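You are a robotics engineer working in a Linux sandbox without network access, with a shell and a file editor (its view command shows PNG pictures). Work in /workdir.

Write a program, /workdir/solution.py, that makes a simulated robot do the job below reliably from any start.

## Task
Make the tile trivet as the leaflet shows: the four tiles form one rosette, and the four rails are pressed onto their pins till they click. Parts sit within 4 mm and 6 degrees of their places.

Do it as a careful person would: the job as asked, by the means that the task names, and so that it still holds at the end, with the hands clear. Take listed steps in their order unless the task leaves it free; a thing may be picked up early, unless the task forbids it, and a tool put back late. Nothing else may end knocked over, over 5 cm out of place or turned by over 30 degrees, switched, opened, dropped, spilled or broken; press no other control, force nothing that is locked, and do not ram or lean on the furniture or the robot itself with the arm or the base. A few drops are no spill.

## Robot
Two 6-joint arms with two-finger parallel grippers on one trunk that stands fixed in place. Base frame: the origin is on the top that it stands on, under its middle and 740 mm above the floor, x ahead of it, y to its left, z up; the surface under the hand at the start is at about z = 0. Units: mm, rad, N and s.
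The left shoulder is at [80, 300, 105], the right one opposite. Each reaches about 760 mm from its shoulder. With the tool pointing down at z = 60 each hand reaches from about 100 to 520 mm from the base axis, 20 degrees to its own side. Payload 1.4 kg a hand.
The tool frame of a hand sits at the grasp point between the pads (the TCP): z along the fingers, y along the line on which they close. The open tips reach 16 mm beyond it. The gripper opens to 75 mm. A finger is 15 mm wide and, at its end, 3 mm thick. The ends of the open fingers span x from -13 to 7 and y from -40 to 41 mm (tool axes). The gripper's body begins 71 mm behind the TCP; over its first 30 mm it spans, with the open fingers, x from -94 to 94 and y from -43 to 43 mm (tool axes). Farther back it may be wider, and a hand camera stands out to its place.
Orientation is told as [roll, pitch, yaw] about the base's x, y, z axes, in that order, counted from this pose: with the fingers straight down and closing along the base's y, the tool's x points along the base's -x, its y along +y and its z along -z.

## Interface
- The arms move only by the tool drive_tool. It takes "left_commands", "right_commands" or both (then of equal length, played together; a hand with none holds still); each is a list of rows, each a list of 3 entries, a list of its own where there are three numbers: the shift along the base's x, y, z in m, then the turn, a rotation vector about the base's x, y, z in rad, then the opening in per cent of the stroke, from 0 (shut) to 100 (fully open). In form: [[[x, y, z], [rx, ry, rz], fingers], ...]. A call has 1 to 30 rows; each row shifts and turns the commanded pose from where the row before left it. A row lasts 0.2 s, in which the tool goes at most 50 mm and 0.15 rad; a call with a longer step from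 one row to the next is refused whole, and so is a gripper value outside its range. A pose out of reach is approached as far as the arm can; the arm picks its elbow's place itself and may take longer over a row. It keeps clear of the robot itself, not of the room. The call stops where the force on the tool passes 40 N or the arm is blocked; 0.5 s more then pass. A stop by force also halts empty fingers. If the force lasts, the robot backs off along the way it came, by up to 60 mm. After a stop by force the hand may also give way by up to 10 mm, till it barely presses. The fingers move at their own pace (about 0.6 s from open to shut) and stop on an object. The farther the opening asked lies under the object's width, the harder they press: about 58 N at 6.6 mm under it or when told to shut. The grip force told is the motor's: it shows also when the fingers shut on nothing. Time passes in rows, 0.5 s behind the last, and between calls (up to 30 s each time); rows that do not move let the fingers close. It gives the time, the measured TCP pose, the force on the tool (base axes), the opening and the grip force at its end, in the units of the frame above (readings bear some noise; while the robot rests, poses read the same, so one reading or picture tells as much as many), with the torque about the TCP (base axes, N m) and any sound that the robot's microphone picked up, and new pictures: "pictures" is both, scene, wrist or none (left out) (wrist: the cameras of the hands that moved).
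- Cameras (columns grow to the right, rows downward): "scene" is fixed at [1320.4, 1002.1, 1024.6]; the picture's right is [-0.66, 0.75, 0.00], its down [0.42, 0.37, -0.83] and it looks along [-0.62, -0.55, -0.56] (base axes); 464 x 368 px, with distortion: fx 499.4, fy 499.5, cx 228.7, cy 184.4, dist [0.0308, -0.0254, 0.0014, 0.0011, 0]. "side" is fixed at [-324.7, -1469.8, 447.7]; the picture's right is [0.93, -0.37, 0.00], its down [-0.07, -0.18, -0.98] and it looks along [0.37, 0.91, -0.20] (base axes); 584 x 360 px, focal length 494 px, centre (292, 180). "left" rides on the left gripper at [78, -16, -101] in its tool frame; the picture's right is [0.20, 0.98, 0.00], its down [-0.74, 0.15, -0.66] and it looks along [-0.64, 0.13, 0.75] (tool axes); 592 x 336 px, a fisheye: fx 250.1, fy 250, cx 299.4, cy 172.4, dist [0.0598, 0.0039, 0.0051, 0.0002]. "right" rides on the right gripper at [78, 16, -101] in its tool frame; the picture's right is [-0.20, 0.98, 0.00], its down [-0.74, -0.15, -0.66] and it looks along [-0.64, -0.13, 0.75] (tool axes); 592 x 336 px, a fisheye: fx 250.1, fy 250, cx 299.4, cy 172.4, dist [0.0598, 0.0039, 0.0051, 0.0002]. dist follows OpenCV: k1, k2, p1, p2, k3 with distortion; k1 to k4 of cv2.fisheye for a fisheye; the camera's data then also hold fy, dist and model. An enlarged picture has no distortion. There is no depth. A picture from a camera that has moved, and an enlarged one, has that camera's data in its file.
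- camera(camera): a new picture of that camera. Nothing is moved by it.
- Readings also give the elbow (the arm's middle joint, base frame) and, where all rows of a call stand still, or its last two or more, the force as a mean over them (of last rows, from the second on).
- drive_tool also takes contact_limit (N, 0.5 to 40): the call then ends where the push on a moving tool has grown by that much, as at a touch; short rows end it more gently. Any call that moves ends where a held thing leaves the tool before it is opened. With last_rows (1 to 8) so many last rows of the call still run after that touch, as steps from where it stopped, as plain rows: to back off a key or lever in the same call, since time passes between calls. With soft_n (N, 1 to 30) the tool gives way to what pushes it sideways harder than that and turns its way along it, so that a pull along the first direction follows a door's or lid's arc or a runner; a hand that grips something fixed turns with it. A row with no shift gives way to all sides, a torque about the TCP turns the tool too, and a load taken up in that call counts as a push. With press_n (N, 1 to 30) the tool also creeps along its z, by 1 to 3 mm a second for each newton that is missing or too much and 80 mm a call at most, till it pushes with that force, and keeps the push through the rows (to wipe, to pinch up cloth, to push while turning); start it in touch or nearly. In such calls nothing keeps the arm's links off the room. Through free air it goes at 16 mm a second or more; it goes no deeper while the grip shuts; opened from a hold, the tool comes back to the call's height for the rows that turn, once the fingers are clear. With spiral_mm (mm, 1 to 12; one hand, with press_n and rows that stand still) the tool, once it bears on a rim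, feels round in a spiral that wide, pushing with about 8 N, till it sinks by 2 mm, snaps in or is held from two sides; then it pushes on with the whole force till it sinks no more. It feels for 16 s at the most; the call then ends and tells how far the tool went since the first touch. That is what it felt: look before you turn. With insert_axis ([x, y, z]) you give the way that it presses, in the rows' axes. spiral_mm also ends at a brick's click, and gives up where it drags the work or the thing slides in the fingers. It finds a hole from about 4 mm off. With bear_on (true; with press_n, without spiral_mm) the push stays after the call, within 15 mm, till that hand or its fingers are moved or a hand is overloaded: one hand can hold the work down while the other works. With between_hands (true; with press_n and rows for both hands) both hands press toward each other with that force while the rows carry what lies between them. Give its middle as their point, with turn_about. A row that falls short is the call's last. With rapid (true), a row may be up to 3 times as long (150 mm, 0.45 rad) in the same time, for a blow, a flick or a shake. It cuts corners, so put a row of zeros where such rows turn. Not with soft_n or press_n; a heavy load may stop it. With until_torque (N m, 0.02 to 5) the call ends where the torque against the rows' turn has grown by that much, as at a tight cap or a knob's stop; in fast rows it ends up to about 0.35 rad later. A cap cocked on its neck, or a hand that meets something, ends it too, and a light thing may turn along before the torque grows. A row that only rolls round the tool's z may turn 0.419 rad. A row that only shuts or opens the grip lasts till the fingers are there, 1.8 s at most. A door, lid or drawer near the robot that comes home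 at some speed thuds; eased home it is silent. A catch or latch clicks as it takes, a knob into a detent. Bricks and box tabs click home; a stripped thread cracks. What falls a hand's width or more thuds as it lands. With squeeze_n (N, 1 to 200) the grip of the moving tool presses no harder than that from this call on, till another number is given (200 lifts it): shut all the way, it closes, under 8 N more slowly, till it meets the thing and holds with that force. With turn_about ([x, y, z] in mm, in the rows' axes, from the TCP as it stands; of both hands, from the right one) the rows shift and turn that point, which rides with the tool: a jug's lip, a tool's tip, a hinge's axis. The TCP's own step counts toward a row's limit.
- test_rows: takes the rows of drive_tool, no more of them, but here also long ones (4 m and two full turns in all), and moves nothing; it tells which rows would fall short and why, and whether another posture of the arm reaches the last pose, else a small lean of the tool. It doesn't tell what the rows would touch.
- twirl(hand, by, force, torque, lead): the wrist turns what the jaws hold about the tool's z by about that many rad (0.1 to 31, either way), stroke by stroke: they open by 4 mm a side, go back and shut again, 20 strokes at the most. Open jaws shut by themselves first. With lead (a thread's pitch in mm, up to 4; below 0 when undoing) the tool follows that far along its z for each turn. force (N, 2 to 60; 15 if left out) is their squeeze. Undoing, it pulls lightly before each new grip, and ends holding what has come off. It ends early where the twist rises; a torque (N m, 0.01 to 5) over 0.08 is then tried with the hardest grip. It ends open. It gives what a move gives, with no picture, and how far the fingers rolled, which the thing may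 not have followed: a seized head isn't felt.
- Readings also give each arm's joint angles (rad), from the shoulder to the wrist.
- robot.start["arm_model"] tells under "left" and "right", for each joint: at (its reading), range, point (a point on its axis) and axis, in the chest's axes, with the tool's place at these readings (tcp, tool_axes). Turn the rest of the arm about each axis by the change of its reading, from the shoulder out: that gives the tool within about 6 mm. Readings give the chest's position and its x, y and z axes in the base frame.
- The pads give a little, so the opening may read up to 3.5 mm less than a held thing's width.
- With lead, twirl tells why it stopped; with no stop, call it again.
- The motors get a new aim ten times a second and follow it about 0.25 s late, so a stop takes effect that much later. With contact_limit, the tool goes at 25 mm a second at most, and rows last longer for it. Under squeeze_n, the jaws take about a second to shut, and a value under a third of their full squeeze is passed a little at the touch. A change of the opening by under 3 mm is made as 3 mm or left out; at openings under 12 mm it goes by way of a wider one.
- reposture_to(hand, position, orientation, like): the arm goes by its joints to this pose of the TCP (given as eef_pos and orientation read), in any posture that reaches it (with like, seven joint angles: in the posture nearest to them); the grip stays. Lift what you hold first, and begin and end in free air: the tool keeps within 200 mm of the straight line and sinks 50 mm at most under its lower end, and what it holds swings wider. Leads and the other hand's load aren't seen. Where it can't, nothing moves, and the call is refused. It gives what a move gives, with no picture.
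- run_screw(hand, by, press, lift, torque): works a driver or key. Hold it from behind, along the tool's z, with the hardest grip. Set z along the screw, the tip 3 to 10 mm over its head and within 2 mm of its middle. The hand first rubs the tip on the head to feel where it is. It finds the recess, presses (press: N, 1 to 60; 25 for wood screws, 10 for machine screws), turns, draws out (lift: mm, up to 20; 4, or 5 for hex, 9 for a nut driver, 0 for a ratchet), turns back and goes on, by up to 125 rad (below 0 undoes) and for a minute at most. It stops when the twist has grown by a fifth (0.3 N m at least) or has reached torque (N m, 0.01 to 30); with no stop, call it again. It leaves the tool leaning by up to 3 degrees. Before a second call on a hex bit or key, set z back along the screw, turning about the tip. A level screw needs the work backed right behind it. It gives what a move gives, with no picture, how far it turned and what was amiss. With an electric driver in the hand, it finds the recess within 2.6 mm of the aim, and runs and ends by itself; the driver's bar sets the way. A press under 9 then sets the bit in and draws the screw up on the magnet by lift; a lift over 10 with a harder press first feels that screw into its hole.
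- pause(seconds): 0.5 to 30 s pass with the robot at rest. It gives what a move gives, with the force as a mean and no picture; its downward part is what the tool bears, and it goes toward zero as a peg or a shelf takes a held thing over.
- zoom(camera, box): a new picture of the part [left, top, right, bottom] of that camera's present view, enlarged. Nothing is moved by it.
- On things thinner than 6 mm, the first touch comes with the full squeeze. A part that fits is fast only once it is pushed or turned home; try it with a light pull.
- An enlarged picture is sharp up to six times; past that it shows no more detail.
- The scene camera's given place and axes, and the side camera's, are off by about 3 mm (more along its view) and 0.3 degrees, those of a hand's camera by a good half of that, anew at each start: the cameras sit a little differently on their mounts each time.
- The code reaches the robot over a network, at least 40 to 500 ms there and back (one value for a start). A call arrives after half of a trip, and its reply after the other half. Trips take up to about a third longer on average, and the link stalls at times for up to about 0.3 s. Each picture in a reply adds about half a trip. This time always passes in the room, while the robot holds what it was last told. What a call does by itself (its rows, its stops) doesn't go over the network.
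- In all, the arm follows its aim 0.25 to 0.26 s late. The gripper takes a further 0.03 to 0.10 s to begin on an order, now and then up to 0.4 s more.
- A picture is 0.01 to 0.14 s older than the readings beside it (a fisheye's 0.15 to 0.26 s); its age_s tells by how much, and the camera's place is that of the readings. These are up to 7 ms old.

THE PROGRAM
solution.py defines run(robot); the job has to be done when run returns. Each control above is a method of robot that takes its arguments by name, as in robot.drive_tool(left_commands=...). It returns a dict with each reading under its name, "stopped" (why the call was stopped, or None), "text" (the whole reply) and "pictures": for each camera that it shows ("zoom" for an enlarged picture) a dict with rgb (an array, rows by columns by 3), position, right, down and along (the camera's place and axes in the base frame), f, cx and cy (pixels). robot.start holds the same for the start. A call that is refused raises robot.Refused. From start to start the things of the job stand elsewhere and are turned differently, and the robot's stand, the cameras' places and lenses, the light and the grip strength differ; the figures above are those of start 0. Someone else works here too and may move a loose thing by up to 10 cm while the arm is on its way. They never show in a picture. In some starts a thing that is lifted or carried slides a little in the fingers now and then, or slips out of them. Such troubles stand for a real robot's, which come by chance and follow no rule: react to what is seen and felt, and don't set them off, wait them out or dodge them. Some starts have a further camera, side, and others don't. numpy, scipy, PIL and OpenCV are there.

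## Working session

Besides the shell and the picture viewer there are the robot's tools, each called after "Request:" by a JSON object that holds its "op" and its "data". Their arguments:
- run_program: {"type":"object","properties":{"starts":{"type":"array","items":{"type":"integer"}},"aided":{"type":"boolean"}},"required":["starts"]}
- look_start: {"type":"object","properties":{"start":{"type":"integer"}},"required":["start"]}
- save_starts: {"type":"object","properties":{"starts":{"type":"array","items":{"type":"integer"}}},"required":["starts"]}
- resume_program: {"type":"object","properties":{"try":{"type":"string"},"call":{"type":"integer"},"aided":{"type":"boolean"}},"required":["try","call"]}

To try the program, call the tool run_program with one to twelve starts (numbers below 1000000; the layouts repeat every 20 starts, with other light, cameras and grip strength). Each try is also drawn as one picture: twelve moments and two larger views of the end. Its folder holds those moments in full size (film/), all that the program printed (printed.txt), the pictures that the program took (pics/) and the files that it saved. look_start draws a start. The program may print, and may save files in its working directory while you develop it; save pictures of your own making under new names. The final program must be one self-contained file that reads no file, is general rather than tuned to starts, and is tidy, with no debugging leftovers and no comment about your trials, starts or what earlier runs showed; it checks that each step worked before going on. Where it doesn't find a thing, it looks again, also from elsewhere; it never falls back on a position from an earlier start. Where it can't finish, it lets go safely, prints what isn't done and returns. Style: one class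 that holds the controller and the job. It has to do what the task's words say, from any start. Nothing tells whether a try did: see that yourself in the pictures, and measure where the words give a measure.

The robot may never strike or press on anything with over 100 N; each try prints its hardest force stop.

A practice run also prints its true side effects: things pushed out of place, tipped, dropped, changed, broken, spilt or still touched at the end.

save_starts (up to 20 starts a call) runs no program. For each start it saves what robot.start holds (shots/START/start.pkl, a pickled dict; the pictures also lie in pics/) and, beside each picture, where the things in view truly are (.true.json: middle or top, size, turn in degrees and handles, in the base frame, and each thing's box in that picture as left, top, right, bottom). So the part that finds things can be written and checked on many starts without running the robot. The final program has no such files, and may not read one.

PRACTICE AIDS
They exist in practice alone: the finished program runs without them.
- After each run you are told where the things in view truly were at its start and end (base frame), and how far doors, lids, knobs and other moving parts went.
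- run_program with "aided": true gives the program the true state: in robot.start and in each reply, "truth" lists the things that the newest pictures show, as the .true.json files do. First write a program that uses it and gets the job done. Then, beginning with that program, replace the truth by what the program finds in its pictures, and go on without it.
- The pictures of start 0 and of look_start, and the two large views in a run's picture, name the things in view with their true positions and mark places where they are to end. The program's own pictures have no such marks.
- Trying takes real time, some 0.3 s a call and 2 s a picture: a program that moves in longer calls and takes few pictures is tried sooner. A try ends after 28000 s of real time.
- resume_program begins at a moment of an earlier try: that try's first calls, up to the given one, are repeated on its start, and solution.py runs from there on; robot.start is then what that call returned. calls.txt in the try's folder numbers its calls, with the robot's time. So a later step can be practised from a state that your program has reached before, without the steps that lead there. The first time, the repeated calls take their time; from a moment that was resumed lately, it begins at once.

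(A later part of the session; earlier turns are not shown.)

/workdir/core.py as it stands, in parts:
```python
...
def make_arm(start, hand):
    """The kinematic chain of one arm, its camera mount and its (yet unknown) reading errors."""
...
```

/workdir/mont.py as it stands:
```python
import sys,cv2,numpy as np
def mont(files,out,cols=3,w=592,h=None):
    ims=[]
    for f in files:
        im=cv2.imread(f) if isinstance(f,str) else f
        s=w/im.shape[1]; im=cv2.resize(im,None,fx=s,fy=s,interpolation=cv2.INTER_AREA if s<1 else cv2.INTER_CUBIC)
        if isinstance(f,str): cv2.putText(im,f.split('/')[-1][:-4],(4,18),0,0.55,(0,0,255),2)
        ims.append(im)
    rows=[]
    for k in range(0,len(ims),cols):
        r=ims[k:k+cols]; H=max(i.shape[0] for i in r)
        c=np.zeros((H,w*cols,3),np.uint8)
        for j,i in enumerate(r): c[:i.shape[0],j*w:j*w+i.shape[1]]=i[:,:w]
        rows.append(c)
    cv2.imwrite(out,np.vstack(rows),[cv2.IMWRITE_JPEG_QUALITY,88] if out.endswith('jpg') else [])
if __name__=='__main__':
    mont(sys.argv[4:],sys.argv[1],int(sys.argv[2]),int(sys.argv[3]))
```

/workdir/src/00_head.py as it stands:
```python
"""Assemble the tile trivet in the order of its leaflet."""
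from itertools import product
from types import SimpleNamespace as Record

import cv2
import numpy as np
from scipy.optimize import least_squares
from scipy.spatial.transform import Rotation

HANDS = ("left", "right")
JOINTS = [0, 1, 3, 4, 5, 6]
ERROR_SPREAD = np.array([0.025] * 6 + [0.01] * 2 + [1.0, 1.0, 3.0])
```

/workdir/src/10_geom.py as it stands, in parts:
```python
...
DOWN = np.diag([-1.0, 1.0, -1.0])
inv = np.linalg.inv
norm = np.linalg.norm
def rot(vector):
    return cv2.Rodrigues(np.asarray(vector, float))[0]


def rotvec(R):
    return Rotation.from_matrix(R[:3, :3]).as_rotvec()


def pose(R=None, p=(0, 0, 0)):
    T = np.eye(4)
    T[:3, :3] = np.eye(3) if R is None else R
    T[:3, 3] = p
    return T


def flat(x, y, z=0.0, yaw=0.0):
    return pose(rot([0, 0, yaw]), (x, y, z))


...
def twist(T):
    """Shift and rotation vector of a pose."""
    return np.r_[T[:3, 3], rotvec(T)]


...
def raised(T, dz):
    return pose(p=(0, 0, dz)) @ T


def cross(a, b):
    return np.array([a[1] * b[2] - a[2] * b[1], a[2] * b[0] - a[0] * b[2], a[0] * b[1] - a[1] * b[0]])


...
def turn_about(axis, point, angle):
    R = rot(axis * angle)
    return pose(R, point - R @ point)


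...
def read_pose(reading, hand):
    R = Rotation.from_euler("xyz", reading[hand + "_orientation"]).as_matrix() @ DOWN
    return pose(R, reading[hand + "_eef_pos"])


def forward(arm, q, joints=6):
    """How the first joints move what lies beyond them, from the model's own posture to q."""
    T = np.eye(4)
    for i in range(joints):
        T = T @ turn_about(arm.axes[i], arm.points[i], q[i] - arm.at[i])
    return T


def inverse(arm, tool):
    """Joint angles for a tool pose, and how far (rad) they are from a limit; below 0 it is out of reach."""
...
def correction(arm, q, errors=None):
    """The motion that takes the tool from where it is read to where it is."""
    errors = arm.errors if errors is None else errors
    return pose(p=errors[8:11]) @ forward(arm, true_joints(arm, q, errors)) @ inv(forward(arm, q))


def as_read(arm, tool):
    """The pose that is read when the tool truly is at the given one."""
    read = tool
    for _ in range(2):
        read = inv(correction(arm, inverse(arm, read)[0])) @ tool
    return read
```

View /workdir/v/a.jpg

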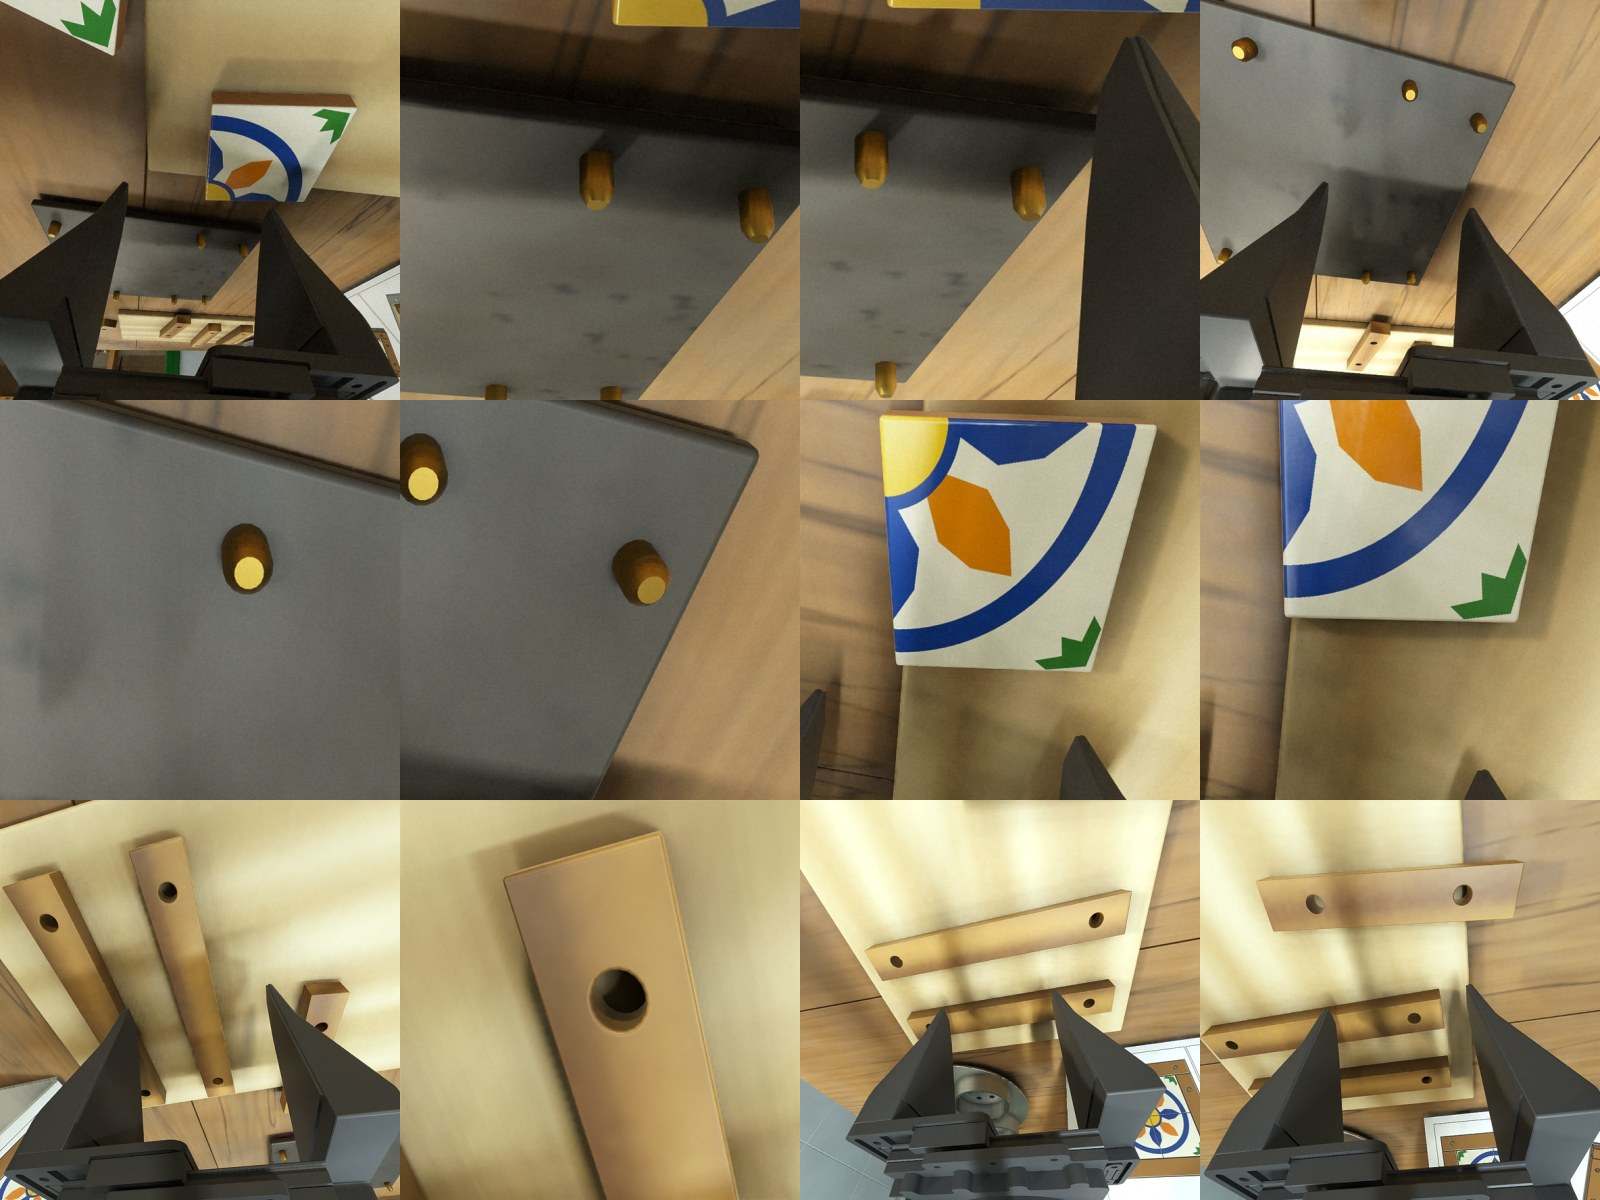

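```bash
cd /workdir && df -h . | tail -1 && python3 - <<'E'
import pickle,numpy as np
np.set_printoptions(precision=3,suppress=True,linewidth=160)
from core import *
for n in (0,8,13):
    s=pickle.load(open(f'shots/{n}/start.pkl','rb'))
    a=make_arm(s,'left')
    print(n,s['left_eef_pos'],s['right_eef_pos'],s['chest position'],s.keys() if n==0 else '')
    if n==0: print(a.limits,a.points,a.axes,a.mount)
E
cat runs/006_start17/printed.txt | head -40
```

```text
/dev/vda        252G  1.8G   80G   3% /
0 [396.1, 296.5, 112.6] [395.2, -297.2, 121.3] [-0.0, 0.1, 105.0] dict_keys(['stopped', 'text', 'time', 'left_eef_pos', 'left_orientation', 'left_ft_force', 'left_moment', 'left_finger_gap', 'left_grip_force', 'left_joint angles', 'left_elbow', 'right_eef_pos', 'right_orientation', 'right_ft_force', 'right_moment', 'right_finger_gap', 'right_grip_force', 'right_joint angles', 'right_elbow', 'chest position', 'chest axes', 'pictures', 'arm_model'])
[[-2.583  3.019]
 [-1.536  2.059]
 [ 0.035  3.054]
 [-1.536  1.536]
 [ 0.035  3.107]
 [-2.059  2.059]] [[ 60.  300.1  64.1]
 [ 80.  299.9 105. ]
 [194.7 299.1 342.8]
 [446.8 297.3 351.5]
 [484.2 297.  276.5]
 [443.8 297.2 242.3]] [[ 0.     0.    -1.   ]
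 [ 0.007  1.     0.   ]
 [ 0.007  1.     0.   ]
 [ 0.007  1.     0.   ]
 [ 1.    -0.007 -0.028]
 [ 0.028  0.004  1.   ]] [[   0.203   -0.739   -0.642   78.177]
 [   0.979    0.154    0.132  -16.305]
 [   0.001   -0.656    0.755 -101.603]
 [   0.       0.       0.       1.   ]]
8 [237.4, 607.6, 108.6] [396.8, -297.3, 119.0] [0.1, 0.1, 105.0] 
13 [397.8, 296.5, 110.5] [394.9, -297.3, 122.1] [0.1, 0.1, 105.2] 
 t 1.4 cmd [300. 250. 110.] meas-cmd [-0.1  0.8 -1. ] [-0.29  0.23 -0.29] F [5.9, -1.3, 1.9] gap 74.9 None
 t 5.0 cmd [265. 239.  60.] meas-cmd [ 1.1  1.5 -1. ] [0.22 0.17 0.4 ] F [2.4, -0.1, 0.7] gap 74.9 None
 t 6.2 cmd [265. 239.  40.] meas-cmd [0.4 1.1 0.7] [ 0.22 -0.11  0.25] F [-0.2, 0.2, 0.8] gap 74.9 None
 t 8.7 cmd [290. 134.  50.] meas-cmd [-0.8 -0.3 -2.4] [-0.4   0.   -0.18] F [-0.2, 1.8, 0.1] gap 74.9 None
 t 12.7 cmd [339. 260.  90.] meas-cmd [-1.4 -1.2 -0.6] [-0.   -0.4  -0.29] F [-0.4, 0.1, -0.4] gap 74.9 None
 t 14.1 cmd [339. 260.  45.] meas-cmd [-1.  -1.6  0.5] [-0.   -0.4  -0.29] F [-0.5, 0.3, 0.7] gap 74.9 None
 t 15.9 cmd [364. 260.  45.] meas-cmd [-1.3 -0.9  0.4] [ 0.17  0.01 -0.04] F [-3.2, -0.4, 0.7] gap 74.9 None
 t 19.5 cmd [ 363. -173.  100.] meas-cmd [ 0.5 -0.5 -3. ] [-0.11  0.17 -0.5 ] F [3.3, 0.8, 0.7] gap 74.9 None
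 t 21.0 cmd [ 363. -173.   45.] meas-cmd [-0.4 -1.1  0.5] [ 0.17 -0.29 -0.28] F [0.2, -0.3, 1.0] gap 74.9 None
 t 25.2 cmd [ 403. -173.   50.] meas-cmd [0.1 1.  0.7] [ 0.   -0.29  0.4 ] F [0.2, 0.2, 0.4] gap 74.9 None
 t 27.1 cmd [ 346. -110.   50.] meas-cmd [ 0.1  1.4 -1.4] [-0.12  0.4   0.17] F [2.4, 0.1, 0.3] gap 74.9 None
```

```bash
cd /workdir && cat >> src/10_geom.py <<'E'


def station(arm, azimuth, radius, height, lean=0.0, roll=0.0):
    """A tool pose about the arm's shoulder; the azimuth (degrees, like lean and roll) counts away from the other arm."""
    side = np.sign(arm.points[0][1])
    R = rot([0, -np.radians(lean), 0]) @ rot([0, 0, np.radians(roll)]) @ DOWN
    return flat(*arm.points[0][:2], 0, side * np.radians(azimuth)) @ pose(R, (radius, 0, height))


def overhead(arm, tool, height):
    """The tool raised to a height, and leaned outward as far as it takes to stay in reach there."""
    T = raised(tool, max(0.0, height - tool[2, 3]))
    outward = cross([0, 0, 1], T[:3, 3] - arm.points[0])
    for lean in np.radians(np.arange(0, 30, 2)):
        leaned = turn_about(outward / norm(outward), T[:3, 3], -lean) @ T
        if inverse(arm, leaned)[1] > 0.04:
            break
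    return leaned


def sweep(arm, first, last):
    """Poses from one to another by even joint motion, never lower than the straight way."""
    a, b = inverse(arm, first)[0], inverse(arm, last)[0]
    count = int(max(np.abs(b - a).max() / 0.13, norm(last[:3, 3] - first[:3, 3]) / 40)) + 1
    path = []
    for s in np.arange(1, count) / count:
        T = forward(arm, a + s * (b - a)) @ arm.tool
        path.append(raised(T, max(0.0, first[2, 3] + s * (last[2, 3] - first[2, 3]) - T[2, 3])))
    return path + [last]
E
cat > src/50_motion.py <<'E'

# ---------------------------------------------------------------- the job


class TrivetJob:
    def __init__(self, robot):
        self.robot, self.reading = robot, robot.start
        self.arms = [make_arm(robot.start, hand) for hand in HANDS]

    def joints(self, arm):
        return np.array(self.reading[arm.hand + "_joint angles"])[JOINTS]

    def tool(self, arm):
        return correction(arm, self.joints(arm)) @ read_pose(self.reading, arm.hand)

    def gap(self, arm):
        return self.reading[arm.hand + "_finger_gap"]

    def send(self, arm, rows, **options):
        for first in range(0, len(rows), 30):
            commands = [[list(row[:3] / 1000), list(row[3:]), arm.opening] for row in rows[first:first + 30]]
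            self.reading = self.robot.drive_tool(**{arm.hand + "_commands": commands}, **options)
            if self.reading["stopped"]:
                return False
        return True

    def drive(self, arm, path, stride=45.0, **options):
        """Lead the tool from where it is through the poses; False if something stopped it."""
        rows, last = [], read_pose(self.reading, arm.hand)
        for T in path:
            T = as_read(arm, T)
            step = np.r_[T[:3, 3] - last[:3, 3], rotvec(T[:3, :3] @ last[:3, :3].T)]
            count = int(max(norm(step[:3]) / stride, norm(step[3:]) / 0.145)) + 1
            rows, last = rows + [step / count] * count, T
        return self.send(arm, rows, **options)

    def travel(self, arm, goal):
        """Up, across and down to the goal."""
        first, last = overhead(arm, self.tool(arm), TRAVEL_HEIGHT), overhead(arm, goal, TRAVEL_HEIGHT)
        return self.drive(arm, [first] + sweep(arm, first, last) + [goal])

    def settle(self, arm, goal, tolerance=1.0, tries=4):
        for _ in range(tries):
            miss = twist(inv(self.tool(arm)) @ goal)
            if norm(miss[:3]) < tolerance and norm(miss[3:]) < tolerance / 80 or not self.drive(arm, [goal]):
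                break

    def set_gap(self, arm, gap, **options):
        arm.opening = float(np.clip(gap / STROKE * 100, 0, 100))
        self.send(arm, [np.zeros(6)], **options)
E
sed -i 's/^JOINTS = .*/&\nSTROKE, TRAVEL_HEIGHT = 75.0, 85.0/' src/00_head.py
cat > build.sh <<'E'
#!/bin/sh
cd /workdir && cat src/*.py > trivet.py && python3 -m pyflakes trivet.py 2>/dev/null; python3 -c "import trivet"
E
chmod +x build.sh && ./build.sh
cat > solution.py <<'E'
import sys; sys.path.insert(0,'/workdir')
import pickle
from trivet import *
np.set_printoptions(precision=2,suppress=True,linewidth=160)
def run(robot):
    j=TrivetJob(robot); log=[]
    def pic(arm,tag,box):
        z=robot.zoom(camera=arm.hand,box=box)['pictures']['zoom']
        log.append((tag,arm.hand,{k:v for k,v in j.reading.items() if k not in('pictures','truth')},z))
    def go(arm,T):
        ok=j.travel(arm,T)
        if not ok or 'reach' in j.reading['text']: print(arm.hand,j.reading['text'][:200])
    for arm in j.arms: go(arm,station(arm,45,270,150))
    st=[]
    for arm in j.arms:
        pic(arm,'fing',[110,40,490,290])
        j.set_gap(arm,0)
        for a in [(55,240,160,5),(10,230,160,5),(-35,250,160,5),(-55,330,150,10),(-28,380,140,12),(2,370,140,12),(35,370,140,12)]:
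            go(arm,station(arm,*a)); pic(arm,'survey',[70,0,530,200])
        for a in [(0,400,70,0,60),(10,250,70,0,-40)]:
            T=station(arm,*a); go(arm,T)
            for k in range(6):
                st.append((arm.hand,k,j.joints(arm)-inverse(arm,T)[0],j.tool(arm)[:3,3]-T[:3,3])); j.drive(arm,[T])
        go(arm,station(arm,45,270,150))
    pickle.dump((robot.start,log,st),open('log.pkl','wb'))
E
```

```text
(no output)
```

Request:
{"op": "run_program", "data": {"starts": [20], "aided": true}}

```text
start 20: the program ran to its end; ended at 95 s after 64 calls; force stops 0; side effects: none; picture: runs/007_start20/film.png
truly, at the start (base frame, mm): trivet base middle [385.0, 93.0, 11.0], turned -94.0 degrees; patterned tile middle [233.0, 377.0, 11.0], turned 121.0 degrees; patterned tile middle [239.0, 259.0, 14.0], turned 131.0 degrees; patterned tile middle [417.0, 437.0, 13.0], turned -57.0 degrees; patterned tile middle [405.0, 297.0, 15.0], turned -3.0 degrees; long rail middle [399.0, -169.0, 17.0], turned -81.0 degrees; short rail middle [230.0, -113.0, 17.0], turned 115.0 degrees; long rail middle [355.0, -254.0, 17.0], turned -89.0 degrees; short rail middle [225.0, -263.0, 17.0], turned 145.0 degrees; tile board middle [355.0, 334.0, 5.0], turned -97.0 degrees; rail board middle [315.0, -182.0, 5.0], turned -81.0 degrees; jar carrier middle [575.0, -263.0, 16.0], turned -90.0 degrees; trivet leaflet middle [587.0, 71.0, 133.0], turned -90.0 degrees
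truly, at the end (base frame, mm): trivet base middle [385.0, 93.0, 11.0], turned -94.0 degrees; patterned tile middle [233.0, 377.0, 11.0], turned 121.0 degrees; patterned tile middle [239.0, 259.0, 14.0], turned 131.0 degrees; patterned tile middle [417.0, 437.0, 13.0], turned -57.0 degrees; patterned tile middle [405.0, 297.0, 15.0], turned -3.0 degrees; long rail middle [399.0, -169.0, 17.0], turned -81.0 degrees; short rail middle [230.0, -113.0, 17.0], turned 115.0 degrees; long rail middle [355.0, -254.0, 17.0], turned -89.0 degrees; short rail middle [225.0, -263.0, 17.0], turned 145.0 degrees; tile board middle [355.0, 334.0, 5.0], turned -97.0 degrees; rail board middle [315.0, -182.0, 5.0], turned -81.0 degrees; jar carrier middle [575.0, -263.0, 16.0], turned -90.0 degrees
```

```bash
cd /workdir && cat runs/007_start20/printed.txt | cut -c1-250; python3 - <<'E'
import pickle,cv2,numpy as np
from mont import mont
np.set_printoptions(precision=2,suppress=True,linewidth=160)
s,log,st=pickle.load(open('runs/007_start20/log.pkl','rb'))
for a in st: print(a[0],a[1],np.degrees(a[2]),a[3])
mont([cv2.cvtColor(l[3]['rgb'],cv2.COLOR_RGB2BGR) for l in log],'v/a.jpg',4,440)
print([(round(l[3]['f']),l[3]['cx'],l[3]['cy']) for l in log[:2]])
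E
```

```text
left 0 [-0.18 -1.    0.14  0.02  0.01 -0.24] [0.1 0.9 5.8]
left 1 [-0.06  0.2   0.14  0.14  0.12  0.27] [-1.1 -0.2 -1.7]
left 2 [-0.06  0.32 -0.15  0.25  0.01 -0.07] [-0.2 -0.3 -1.1]
left 3 [-0.06  0.09  0.14 -0.49  0.01  0.04] [ 1.5 -0.1 -1.8]
left 4 [-0.23  0.09  0.14  0.14  0.01 -0.07] [-1.   1.1 -1.2]
left 5 [ 0.05  0.09 -0.44  0.54  0.01 -0.07] [-0.1 -0.5  1.4]
left 0 [-0.39  0.04 -0.4   0.39 -0.22 -0.07] [0.5  0.99 1.6 ]
left 1 [-0.22  0.15  0.06 -0.13 -0.22 -0.07] [-0.   -0.21 -1.  ]
left 2 [-0.1  -0.25  0.4  -0.3   0.01 -0.18] [-0.6   0.29 -0.7 ]
left 3 [ 0.19 -0.08  0.17  0.1   0.12 -0.01] [-1.1  -0.71 -0.2 ]
left 4 [ 0.19  0.04  0.    0.1   0.18 -0.01] [-0.1  -0.61  0.2 ]
left 5 [-0.1  -0.08  0.   -0.13 -0.11 -0.07] [0.6  0.19 0.  ]
right 0 [-0.18 -0.16 -0.72  0.67 -0.28 -0.05] [ 0.4 -0.9  3.7]
right 1 [ 0.16 -0.28  0.6  -0.36  0.01 -0.05] [-0.9  0.2 -1. ]
right 2 [ 0.05 -0.16  0.49 -0.25 -0.1   0.07] [-1.   0.3 -1.4]
right 3 [ 0.05  0.07 -0.2   0.16 -0.1  -0.05] [-0.1  0.6  0.6]
right 4 [-0.07  0.24 -0.49  0.27  0.13 -0.05] [ 0.6 -0.9  0.5]
right 5 [ 0.16  0.24 -0.2   0.16  0.13  0.07] [ 0.2  0.5 -0.6]
right 0 [ 0.27  0.25 -0.39  0.28  0.3   0.02] [1.1  0.01 0.4 ]
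right 1 [-0.01  0.02  0.3  -0.12 -0.1   0.07] [-0.9   0.31 -1.3 ]
right 2 [-0.24  0.02  0.19  0.11 -0.1   0.07] [-1.4  -0.19 -1.2 ]
right 3 [ 0.1  -0.15  0.3  -0.29 -0.1   0.19] [ 0.3   0.41 -0.4 ]
right 4 [-0.01 -0.15  0.19 -0.12 -0.1   0.07] [-0.    0.01 -0.1 ]
right 5 [-0.01 -0.15  0.19 -0.24 -0.1   0.07] [-0.    0.01 -0.2 ]
[(298, 294.6, 309.3), (206, 294.5, 392.2)]
```

View /workdir/v/a.jpg

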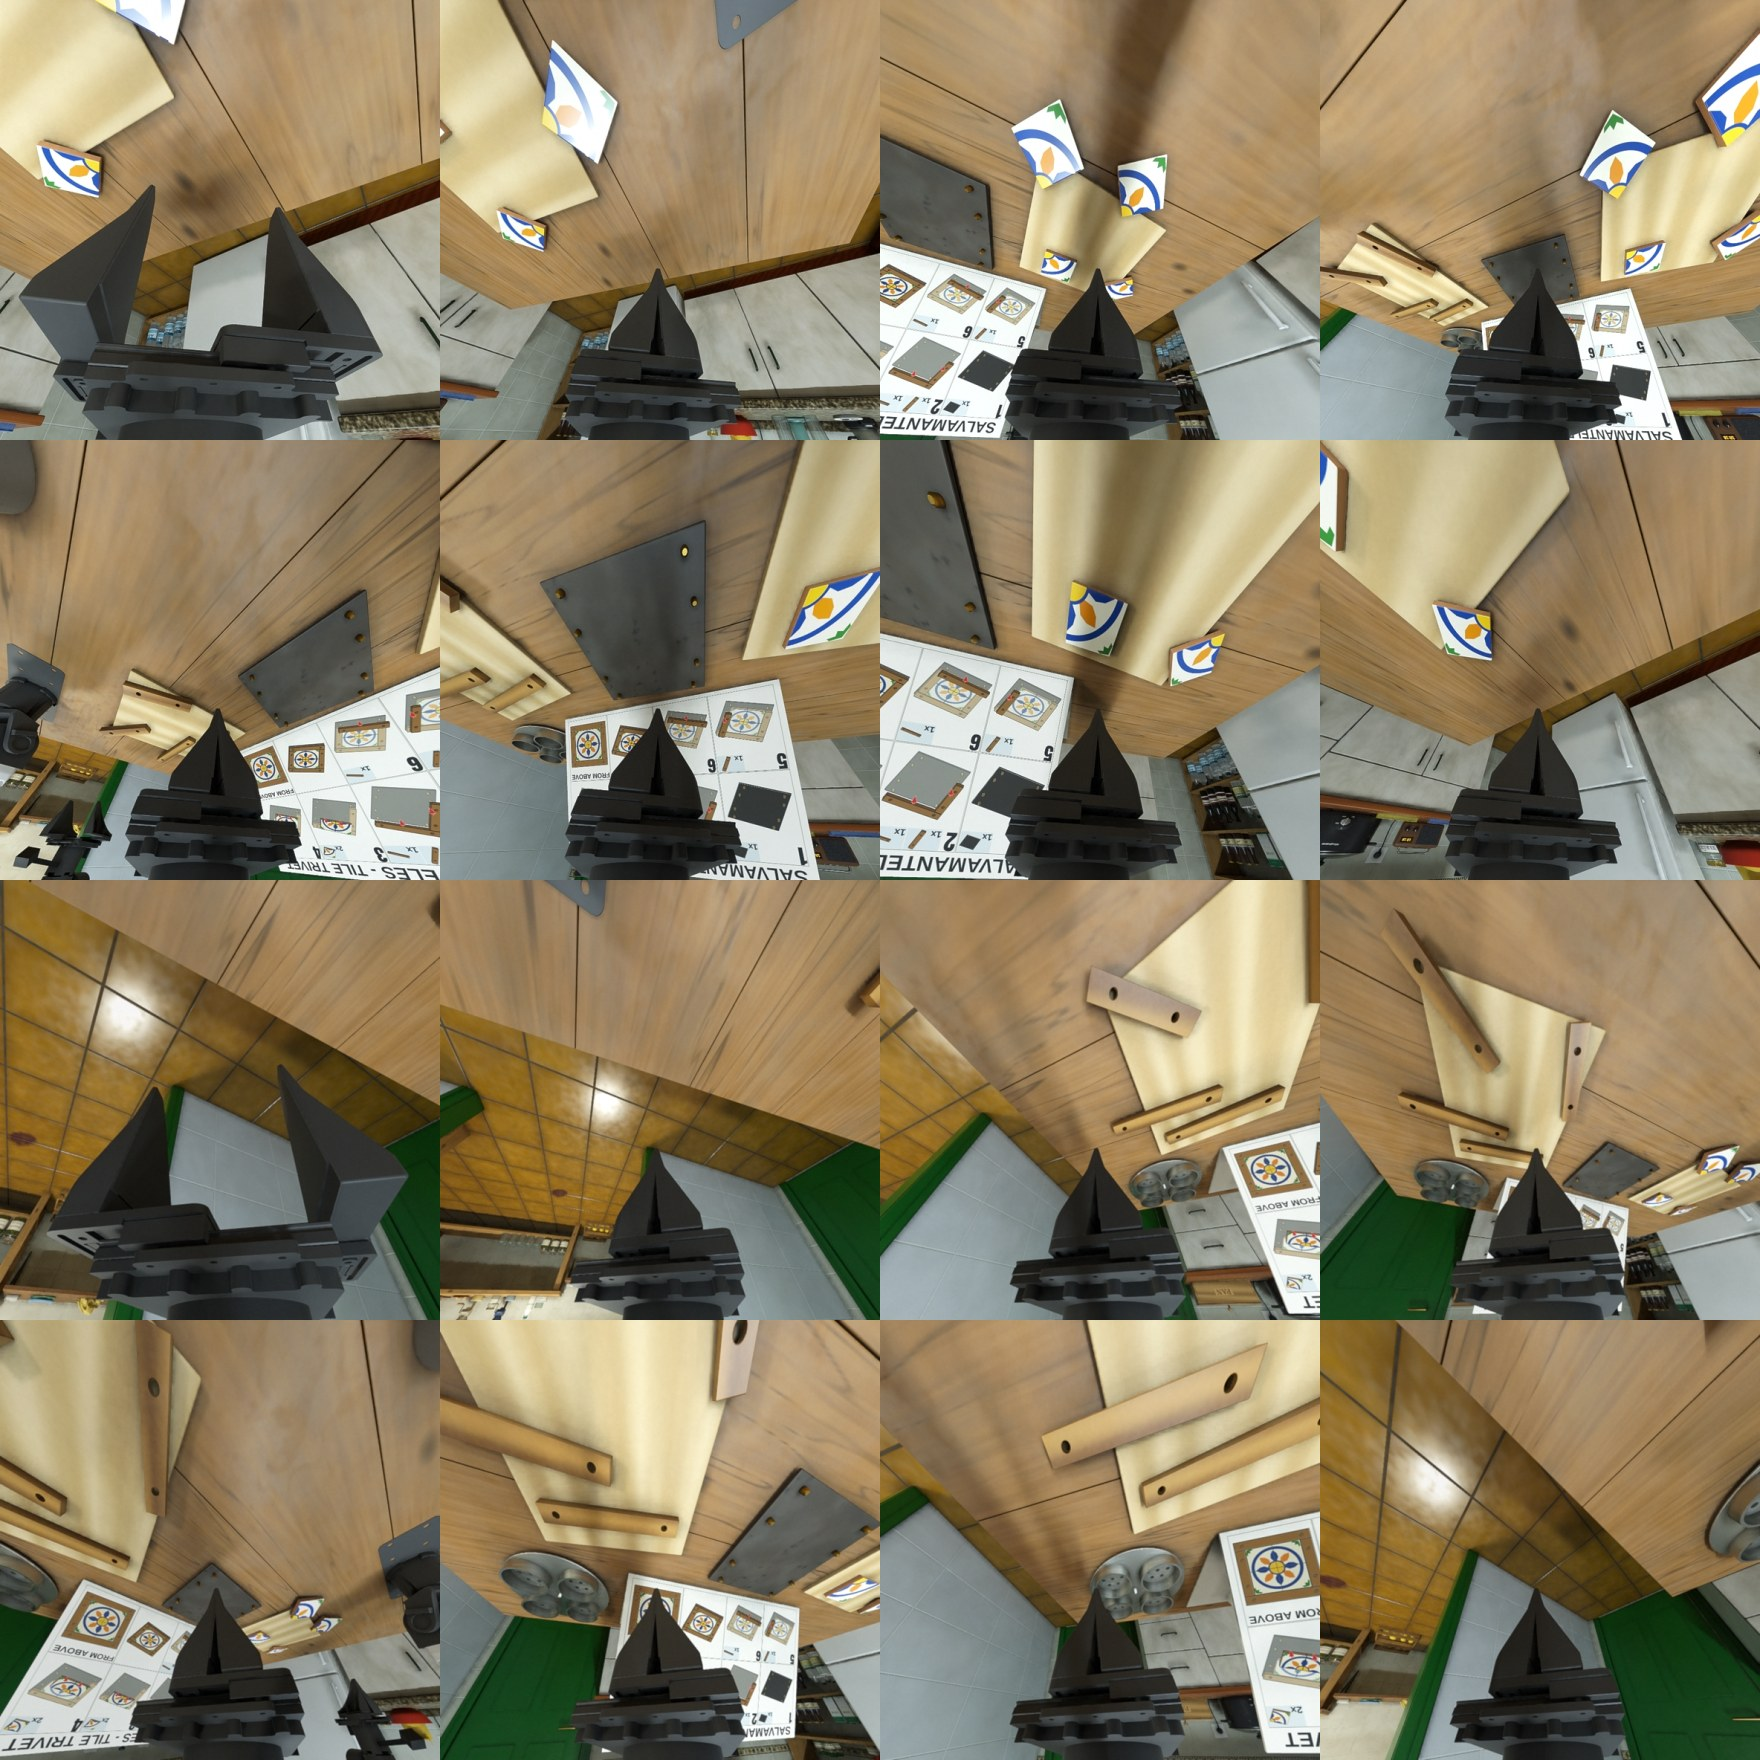

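```bash
cd /workdir && cp solution.py survey_run.py && cat > solution.py <<'E'
import sys; sys.path.insert(0,'/workdir')
import pickle
from trivet import *
np.set_printoptions(precision=2,suppress=True,linewidth=160)
def run(robot):
    j=TrivetJob(robot); st=[]
    arm=j.arms[0]
    cmd=[read_pose(robot.start,'left')]
    def rec(tag): st.append((tag,j.reading['time'],cmd[0].copy(),read_pose(j.reading,'left'),j.joints(arm),j.reading['left_ft_force']))
    def step(tag,rows):
        rows=[np.r_[r,0,0,0] if len(r)==3 else np.array(r) for r in rows]
        for r in rows: cmd[0]=pose(rot(r[3:])@cmd[0][:3,:3],cmd[0][:3,3]+r[:3])
        j.send(arm,rows); rec(tag)
    def pause(s=1): j.reading=robot.pause(seconds=s); rec('pause')
    rec('start'); pause(2)
    for k in range(2):
        step('move',[[0,-20,-12.]]*4 if k==0 else [[-35,30,0.]]*4); pause(.5);pause(1);pause(3); step('zero',[[0,0,0]]); step('zero',[[0,0,0]]*3)
        for ax in range(3):
            d=np.eye(3)[ax]*0.5
            for s in [1]*8+[-1]*12+[1]*4: step('ax%d'%ax,[d*s])
        for s in [3,-3,3,-3,-2,-2,-2,6]: step('z',[[0,0,s]]); pause(.5)
        for s in [-8,8,-8,8]: step('zslow',[[0,0,s/8]]*8)
        for a in range(3):
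            step('dither',[[2,2,2],[-4,-4,-4],[3.3,3.3,3.3],[-2.3,-2.3,-2.3],[1.5,1.5,1.5],[-.5,-.5,-.5]])
    pickle.dump((robot.start,st),open('log.pkl','wb'))
E
```

```text
(no output)
```

Request:
{"op": "run_program", "data": {"starts": [20], "aided": true}}

```text
start 20: the program ran to its end; ended at 239 s after 203 calls; force stops 0; side effects: none; picture: runs/008_start20/film.png
truly, at the start (base frame, mm): trivet base middle [385.0, 93.0, 11.0], turned -94.0 degrees; patterned tile middle [233.0, 377.0, 11.0], turned 121.0 degrees; patterned tile middle [239.0, 259.0, 14.0], turned 131.0 degrees; patterned tile middle [417.0, 437.0, 13.0], turned -57.0 degrees; patterned tile middle [405.0, 297.0, 15.0], turned -3.0 degrees; long rail middle [399.0, -169.0, 17.0], turned -81.0 degrees; short rail middle [230.0, -113.0, 17.0], turned 115.0 degrees; long rail middle [355.0, -254.0, 17.0], turned -89.0 degrees; short rail middle [225.0, -263.0, 17.0], turned 145.0 degrees; tile board middle [355.0, 334.0, 5.0], turned -97.0 degrees; rail board middle [315.0, -182.0, 5.0], turned -81.0 degrees; jar carrier middle [575.0, -263.0, 16.0], turned -90.0 degrees; trivet leaflet middle [587.0, 71.0, 133.0], turned -90.0 degrees
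truly, at the end (base frame, mm): trivet base middle [310.0, 68.0, 11.0], turned -79.0 degrees; patterned tile middle [233.0, 377.0, 11.0], turned 121.0 degrees; patterned tile middle [239.0, 259.0, 14.0], turned 131.0 degrees; patterned tile middle [417.0, 437.0, 13.0], turned -57.0 degrees; patterned tile middle [405.0, 297.0, 15.0], turned -3.0 degrees; long rail middle [399.0, -169.0, 17.0], turned -81.0 degrees; short rail middle [230.0, -113.0, 17.0], turned 115.0 degrees; long rail middle [355.0, -254.0, 17.0], turned -89.0 degrees; short rail middle [225.0, -263.0, 17.0], turned 145.0 degrees; tile board middle [355.0, 334.0, 5.0], turned -97.0 degrees; rail board middle [315.0, -182.0, 5.0], turned -81.0 degrees; jar carrier middle [575.0, -263.0, 16.0], turned -90.0 degrees; trivet leaflet middle [587.0, 71.0, 133.0], turned -90.0 degrees
```

```bash
cd /workdir && python3 - <<'E'
import pickle,cv2,numpy as np
from trivet import *
np.set_printoptions(precision=2,suppress=True,linewidth=160,floatmode='fixed')
s,st=pickle.load(open('runs/008_start20/log.pkl','rb'))
arm=make_arm(s,'left')
c0=None
for tag,t,c,m,q,f in st[:112]:
    if tag=='move' or c0 is None: c0=c
    print('%-6s %5.1f'%(tag,t),c[:3,3]-c0[:3,3],m[:3,3]-c0[:3,3],np.degrees(inverse(arm,m)[0]-inverse(arm,c)[0]))
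E
```

```text
start    0.0 [0.00 0.00 0.00] [0.00 0.00 0.00] [0.00 0.00 0.00 0.00 0.00 0.00]
pause    2.7 [0.00 0.00 0.00] [ 0.00 -0.20  0.00] [ 0.03  0.00 -0.00  0.00 -0.00  0.03]
move     4.3 [0.00 0.00 0.00] [0.60 2.10 2.20] [-0.29 -0.31 -0.10  0.13  0.07 -0.29]
pause    5.6 [0.00 0.00 0.00] [0.60 2.30 2.30] [-0.32 -0.32 -0.10  0.15  0.07 -0.32]
pause    7.4 [0.00 0.00 0.00] [0.60 2.30 2.20] [-0.32 -0.32 -0.08  0.12  0.07 -0.32]
pause   11.2 [0.00 0.00 0.00] [0.50 2.20 2.10] [-0.29 -0.33 -0.05  0.10  0.07 -0.40]
zero    12.2 [0.00 0.00 0.00] [0.50 2.20 2.10] [-0.29 -0.33 -0.05  0.10  0.07 -0.40]
zero    13.6 [0.00 0.00 0.00] [0.50 2.20 2.10] [-0.29 -0.33 -0.05  0.10  0.07 -0.40]
ax0     14.6 [0.50 0.00 0.00] [0.30 2.10 1.00] [-0.22 -0.26  0.14  0.04  0.14 -0.34]
ax0     15.7 [1.00 0.00 0.00] [0.30 2.10 1.00] [-0.21 -0.37  0.31 -0.02  0.14 -0.32]
ax0     16.7 [1.50 0.00 0.00] [1.20 1.90 1.10] [-0.19 -0.27  0.14  0.05  0.14 -0.30]
ax0     17.7 [2.00 0.00 0.00] [1.20 1.90 1.10] [-0.17 -0.39  0.31 -0.01  0.14 -0.29]
ax0     18.7 [2.50 0.00 0.00] [2.00 1.60 0.50] [-0.14 -0.29  0.30 -0.10  0.14 -0.25]
ax0     19.7 [3.00 0.00 0.00] [2.00 1.60 0.50] [-0.13 -0.40  0.47 -0.15  0.14 -0.24]
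ax0     20.8 [3.50 0.00 0.00] [3.70 1.00 0.90] [-0.11 -0.30  0.19 -0.17  0.06 -0.22]
ax0     21.8 [4.00 0.00 0.00] [3.60 1.30 0.70] [-0.14 -0.34  0.31 -0.14  0.04 -0.26]
ax0     22.9 [3.50 0.00 0.00] [3.70 1.30 0.70] [-0.16 -0.20  0.11 -0.07  0.04 -0.27]
ax0     23.9 [3.00 0.00 0.00] [3.60 0.90 0.80] [-0.12 -0.21  0.08 -0.15  0.06 -0.12]
ax0     24.9 [2.50 0.00 0.00] [3.60 1.00 0.70] [-0.16  0.01 -0.22  0.04  0.04 -0.16]
ax0     25.9 [2.00 0.00 0.00] [2.80 1.00 0.00] [-0.12  0.16 -0.24  0.10  0.12 -0.12]
ax0     26.9 [1.50 0.00 0.00] [ 1.40  1.50 -0.90] [-0.18  0.12  0.06  0.02  0.08 -0.18]
ax0     27.9 [1.00 0.00 0.00] [ 1.00  2.40 -1.50] [-0.29  0.25  0.02  0.05  0.17 -0.17]
ax0     28.9 [0.50 0.00 0.00] [ 0.70  1.60 -1.30] [-0.16  0.33 -0.14  0.14  0.17 -0.17]
ax0     29.9 [0.00 0.00 0.00] [ 0.30  1.30 -0.90] [-0.17  0.33 -0.24  0.21  0.06 -0.17]
ax0     30.9 [-0.50  0.00  0.00] [-0.30  1.10 -1.90] [-0.09  0.38 -0.07  0.02  0.17 -0.10]
ax0     32.0 [-1.00  0.00  0.00] [-0.40  1.20 -1.90] [-0.13  0.57 -0.34  0.21  0.14 -0.13]
ax0     33.0 [-1.50  0.00  0.00] [-1.00  1.40 -1.20] [-0.16  0.52 -0.42  0.34  0.14 -0.16]
ax0     34.0 [-2.00  0.00  0.00] [-1.30  1.70 -2.10] [-0.20  0.58 -0.30  0.17  0.15 -0.21]
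ax0     35.0 [-1.50  0.00  0.00] [-1.50  1.50 -2.20] [-0.16  0.49 -0.13  0.14  0.13 -0.16]
ax0     36.0 [-1.00  0.00  0.00] [-1.30  1.60 -2.10] [-0.16  0.36  0.03  0.06  0.14 -0.16]
ax0     37.0 [-0.50  0.00  0.00] [-1.40  1.40 -2.10] [-0.12  0.34  0.07  0.14  0.12 -0.13]
ax0     38.0 [0.00 0.00 0.00] [-1.30  1.40 -2.10] [-0.10  0.14  0.35 -0.05  0.14 -0.10]
ax1     39.0 [0.00 0.50 0.00] [-0.80  1.60 -1.80] [-0.07  0.26  0.11  0.08  0.14 -0.08]
ax1     40.1 [0.00 1.00 0.00] [-0.80  1.60 -1.70] [ 0.01  0.17  0.20 -0.04  0.16  0.01]
ax1     41.1 [0.00 1.50 0.00] [-0.80  1.90 -1.60] [ 0.04  0.17  0.16 -0.01  0.16  0.03]
ax1     42.1 [0.00 2.00 0.00] [-0.70  2.70 -1.50] [-0.02  0.17  0.14  0.01  0.16  0.09]
ax1     43.1 [0.00 2.50 0.00] [-0.60  2.60 -1.50] [0.06 0.23 0.06 0.04 0.16 0.17]
ax1     44.1 [0.00 3.00 0.00] [-0.60  2.60 -1.40] [0.08 0.22 0.05 0.03 0.05 0.20]
ax1     45.1 [0.00 3.50 0.00] [-0.50  3.10 -1.40] [0.08 0.24 0.01 0.05 0.05 0.19]
ax1     46.1 [0.00 4.00 0.00] [-0.60  3.20 -1.60] [0.14 0.25 0.05 0.00 0.05 0.25]
ax1     47.1 [0.00 3.50 0.00] [-0.60  3.20 -1.60] [ 0.07  0.22  0.09 -0.01  0.05  0.18]
ax1     48.2 [0.00 3.00 0.00] [-0.70  2.90 -1.50] [ 0.04  0.19  0.12 -0.01  0.05  0.16]
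ax1     49.2 [0.00 2.50 0.00] [-0.70  3.00 -1.50] [-0.04  0.16  0.16 -0.02  0.05  0.07]
ax1     50.2 [0.00 2.00 0.00] [-0.70  2.70 -1.50] [-0.07  0.15  0.17 -0.02  0.05  0.04]
ax1     51.2 [0.00 1.50 0.00] [-0.50  2.00 -1.40] [-0.03  0.21  0.07  0.03  0.05 -0.04]
ax1     52.2 [0.00 1.00 0.00] [-0.50  2.00 -1.40] [-0.10  0.18  0.10  0.02  0.06 -0.11]
ax1     53.2 [0.00 0.50 0.00] [-0.40  1.70 -1.50] [-0.13  0.09  0.24 -0.14  0.08 -0.13]
ax1     54.2 [0.00 0.00 0.00] [-0.80  1.50 -1.20] [-0.15  0.09  0.20  0.02  0.06 -0.27]
ax1     55.3 [ 0.00 -0.50  0.00] [-0.50  1.40 -1.40] [-0.22  0.15  0.16  0.00  0.06 -0.34]
ax1     56.3 [ 0.00 -1.00  0.00] [-0.80  0.50 -1.20] [-0.16 -0.03  0.35 -0.13  0.08 -0.16]
ax1     57.3 [ 0.00 -1.50  0.00] [-0.80  0.50 -1.20] [-0.23 -0.05  0.39 -0.14  0.08 -0.23]
ax1     58.3 [ 0.00 -2.00  0.00] [-1.10 -0.50 -1.10] [-0.15 -0.10  0.43 -0.14  0.08 -0.15]
ax1     59.3 [ 0.00 -1.50  0.00] [-1.10 -0.40 -1.10] [-0.08 -0.07  0.40 -0.13  0.08 -0.19]
ax1     60.3 [ 0.00 -1.00  0.00] [-0.90  0.20 -1.30] [-0.11 -0.03  0.38 -0.15  0.08 -0.11]
ax1     61.3 [ 0.00 -0.50  0.00] [-0.90  0.20 -1.30] [-0.04 -0.01  0.34 -0.14  0.08 -0.04]
ax1     62.3 [0.00 0.00 0.00] [-0.80  0.40 -1.30] [-0.00  0.03  0.29 -0.13  0.08 -0.00]
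ax2     63.3 [0.00 0.00 0.50] [-0.80  0.50 -0.80] [-0.03  0.02  0.30 -0.13  0.07  0.08]
ax2     64.3 [0.00 0.00 1.00] [-0.70  0.50 -0.90] [-0.03  0.06  0.38 -0.25  0.07  0.08]
ax2     65.4 [0.00 0.00 1.50] [-0.80  0.20 -0.30] [ 0.03  0.05  0.37 -0.23  0.07  0.03]
ax2     66.4 [0.00 0.00 2.00] [-0.70  0.30 -0.40] [ 0.01  0.09  0.45 -0.35  0.08  0.01]
ax2     67.4 [0.00 0.00 2.50] [0.10 0.50 0.80] [-0.05  0.18  0.15 -0.19  0.09  0.06]
ax2     68.4 [0.00 0.00 3.00] [0.10 0.70 0.90] [-0.08  0.18  0.23 -0.28  0.09  0.03]
ax2     69.4 [0.00 0.00 3.50] [0.20 0.70 0.90] [-0.08  0.22  0.29 -0.37  0.09  0.03]
ax2     70.4 [0.00 0.00 4.00] [-0.70  0.30  1.20] [ 0.00  0.21  0.39 -0.29  0.05 -0.00]
ax2     71.4 [0.00 0.00 3.50] [-0.60  0.40  1.20] [-0.03  0.21  0.27 -0.18  0.05  0.08]
ax2     72.5 [0.00 0.00 3.00] [-0.50  0.40  1.20] [-0.03  0.22  0.15 -0.06  0.05  0.08]
ax2     73.5 [0.00 0.00 2.50] [-0.40  0.40  1.10] [-0.03  0.12  0.18 -0.11  0.07  0.09]
ax2     74.5 [0.00 0.00 2.00] [-0.40  0.40  1.20] [-0.03  0.10  0.07  0.02  0.07  0.09]
ax2     75.5 [0.00 0.00 1.50] [0.00 0.70 1.00] [-0.08  0.11 -0.03  0.05  0.09  0.04]
ax2     76.5 [0.00 0.00 1.00] [0.00 0.70 1.10] [-0.08  0.09 -0.14  0.18  0.09  0.04]
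ax2     77.5 [0.00 0.00 0.50] [0.30 0.70 0.40] [-0.08  0.06 -0.06  0.03  0.11  0.04]
ax2     78.5 [0.00 0.00 0.00] [0.10 0.50 0.40] [-0.05  0.11 -0.24  0.26  0.09  0.06]
ax2     79.5 [ 0.00  0.00 -0.50] [ 0.10  0.50 -0.60] [-0.04  0.02 -0.01  0.01  0.11  0.07]
ax2     80.5 [ 0.00  0.00 -1.00] [ 0.10  0.50 -0.50] [-0.04  0.00 -0.12  0.14  0.11  0.07]
ax2     81.5 [ 0.00  0.00 -1.50] [ 0.40  0.70 -0.80] [-0.08  0.05 -0.24  0.21  0.11  0.04]
ax2     82.6 [ 0.00  0.00 -2.00] [ 0.40  0.70 -0.80] [-0.08  0.04 -0.33  0.32  0.11  0.04]
ax2     83.6 [ 0.00  0.00 -1.50] [ 0.40  0.70 -0.80] [-0.08  0.05 -0.24  0.21  0.11  0.04]
ax2     84.6 [ 0.00  0.00 -1.00] [ 0.40  0.70 -0.80] [-0.08  0.07 -0.15  0.10  0.11  0.04]
ax2     85.6 [ 0.00  0.00 -0.50] [ 0.10  1.20 -0.60] [-0.15 -0.02  0.05 -0.01  0.11  0.02]
ax2     86.6 [0.00 0.00 0.00] [ 0.20  0.40 -0.70] [-0.03  0.07  0.06 -0.10  0.11  0.08]
z       87.6 [0.00 0.00 3.00] [-0.70  0.10  1.10] [ 0.03  0.19  0.20 -0.09  0.05  0.03]
pause   88.9 [0.00 0.00 3.00] [-0.30  0.50  1.10] [-0.04  0.15  0.25 -0.20  0.07  0.07]
z       89.9 [0.00 0.00 0.00] [0.50 0.60 0.60] [-0.06 -0.03 -0.12  0.06  0.13  0.06]
pause   91.2 [0.00 0.00 0.00] [0.30 0.40 0.50] [-0.03  0.05 -0.20  0.17  0.11  0.03]
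z       92.3 [0.00 0.00 3.00] [-0.30  0.80  0.50] [-0.09  0.21  0.31 -0.27  0.06  0.02]
pause   93.6 [0.00 0.00 3.00] [-0.30  0.60  0.60] [-0.06  0.21  0.27 -0.24  0.06  0.05]
z       94.6 [0.00 0.00 0.00] [0.80 0.40 0.10] [-0.01  0.08 -0.16  0.01  0.19  0.10]
pause   95.9 [0.00 0.00 0.00] [0.80 0.40 0.10] [-0.01  0.08 -0.16  0.01  0.19  0.10]
z       96.9 [ 0.00  0.00 -2.00] [ 0.90 -0.20 -0.50] [ 0.04 -0.05 -0.32  0.15  0.10  0.05]
pause   98.2 [ 0.00  0.00 -2.00] [ 0.60  0.50 -1.20] [-0.09 -0.03 -0.16  0.08  0.02  0.02]
z       99.2 [ 0.00  0.00 -4.00] [ 0.50  0.00 -2.70] [-0.01 -0.04 -0.26  0.19  0.02 -0.00]
pause  100.5 [ 0.00  0.00 -4.00] [ 0.60  0.30 -2.70] [-0.06 -0.04 -0.26  0.19  0.02  0.05]
z      101.5 [ 0.00  0.00 -6.00] [ 1.00  0.20 -3.90] [-0.02 -0.13 -0.35  0.21  0.11  0.09]
pause  102.8 [ 0.00  0.00 -6.00] [ 0.20  0.60 -4.70] [-0.07 -0.13 -0.12  0.15  0.08  0.04]
z      103.8 [0.00 0.00 0.00] [-1.30  1.00 -2.60] [-0.09  0.04  0.60 -0.33  0.05  0.02]
pause  105.1 [0.00 0.00 0.00] [-1.20  1.00 -2.70] [-0.10  0.06  0.58 -0.34  0.05  0.02]
zslow  107.5 [ 0.00  0.00 -8.00] [ 1.10  0.10 -5.40] [-0.04 -0.13 -0.45  0.31  0.06  0.08]
zslow  110.0 [0.00 0.00 0.00] [-0.60  0.30 -1.60] [ 0.01  0.04  0.34 -0.24  0.09  0.01]
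zslow  112.4 [ 0.00  0.00 -8.00] [ 0.30  0.50 -5.90] [-0.06 -0.25 -0.15  0.18  0.05 -0.06]
zslow  114.8 [0.00 0.00 0.00] [-0.90  1.00 -1.80] [-0.10  0.05  0.39 -0.19  0.06  0.01]
dither 116.8 [0.00 0.00 0.00] [ 0.10  0.40 -0.40] [-0.01  0.04  0.03 -0.05  0.11 -0.01]
dither 118.8 [0.00 0.00 0.00] [-0.30  0.40 -0.60] [-0.02  0.06  0.07  0.01  0.09  0.09]
dither 120.8 [0.00 0.00 0.00] [-0.20  0.10 -0.30] [ 0.03  0.09 -0.05  0.09  0.09  0.03]
move   122.4 [0.00 0.00 0.00] [ 2.50 -1.70 -0.40] [ 0.38  0.31 -0.24 -0.28 -0.10  0.55]
pause  123.7 [0.00 0.00 0.00] [ 2.30 -1.60 -0.40] [ 0.32  0.38 -0.29 -0.19 -0.14  0.49]
pause  125.5 [0.00 0.00 0.00] [ 2.30 -1.60 -0.40] [ 0.32  0.38 -0.29 -0.19 -0.14  0.49]
pause  129.3 [0.00 0.00 0.00] [ 2.20 -1.60 -0.50] [ 0.32  0.37 -0.25 -0.21 -0.14  0.49]
zero   130.3 [0.00 0.00 0.00] [ 2.10 -1.60 -0.50] [ 0.32  0.35 -0.23 -0.21 -0.14  0.49]
zero   131.8 [0.00 0.00 0.00] [ 2.10 -1.50 -0.50] [ 0.29  0.35 -0.24 -0.21 -0.14  0.46]
ax0    132.8 [0.50 0.00 0.00] [ 2.20 -1.20 -0.50] [ 0.22  0.27 -0.16 -0.21 -0.14  0.34]
ax0    133.8 [1.00 0.00 0.00] [ 2.10 -1.30 -0.50] [ 0.22  0.14 -0.03 -0.20 -0.14  0.34]
ax0    134.8 [1.50 0.00 0.00] [ 2.10 -1.20 -0.50] [ 0.18  0.03  0.07 -0.19 -0.14  0.30]
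```

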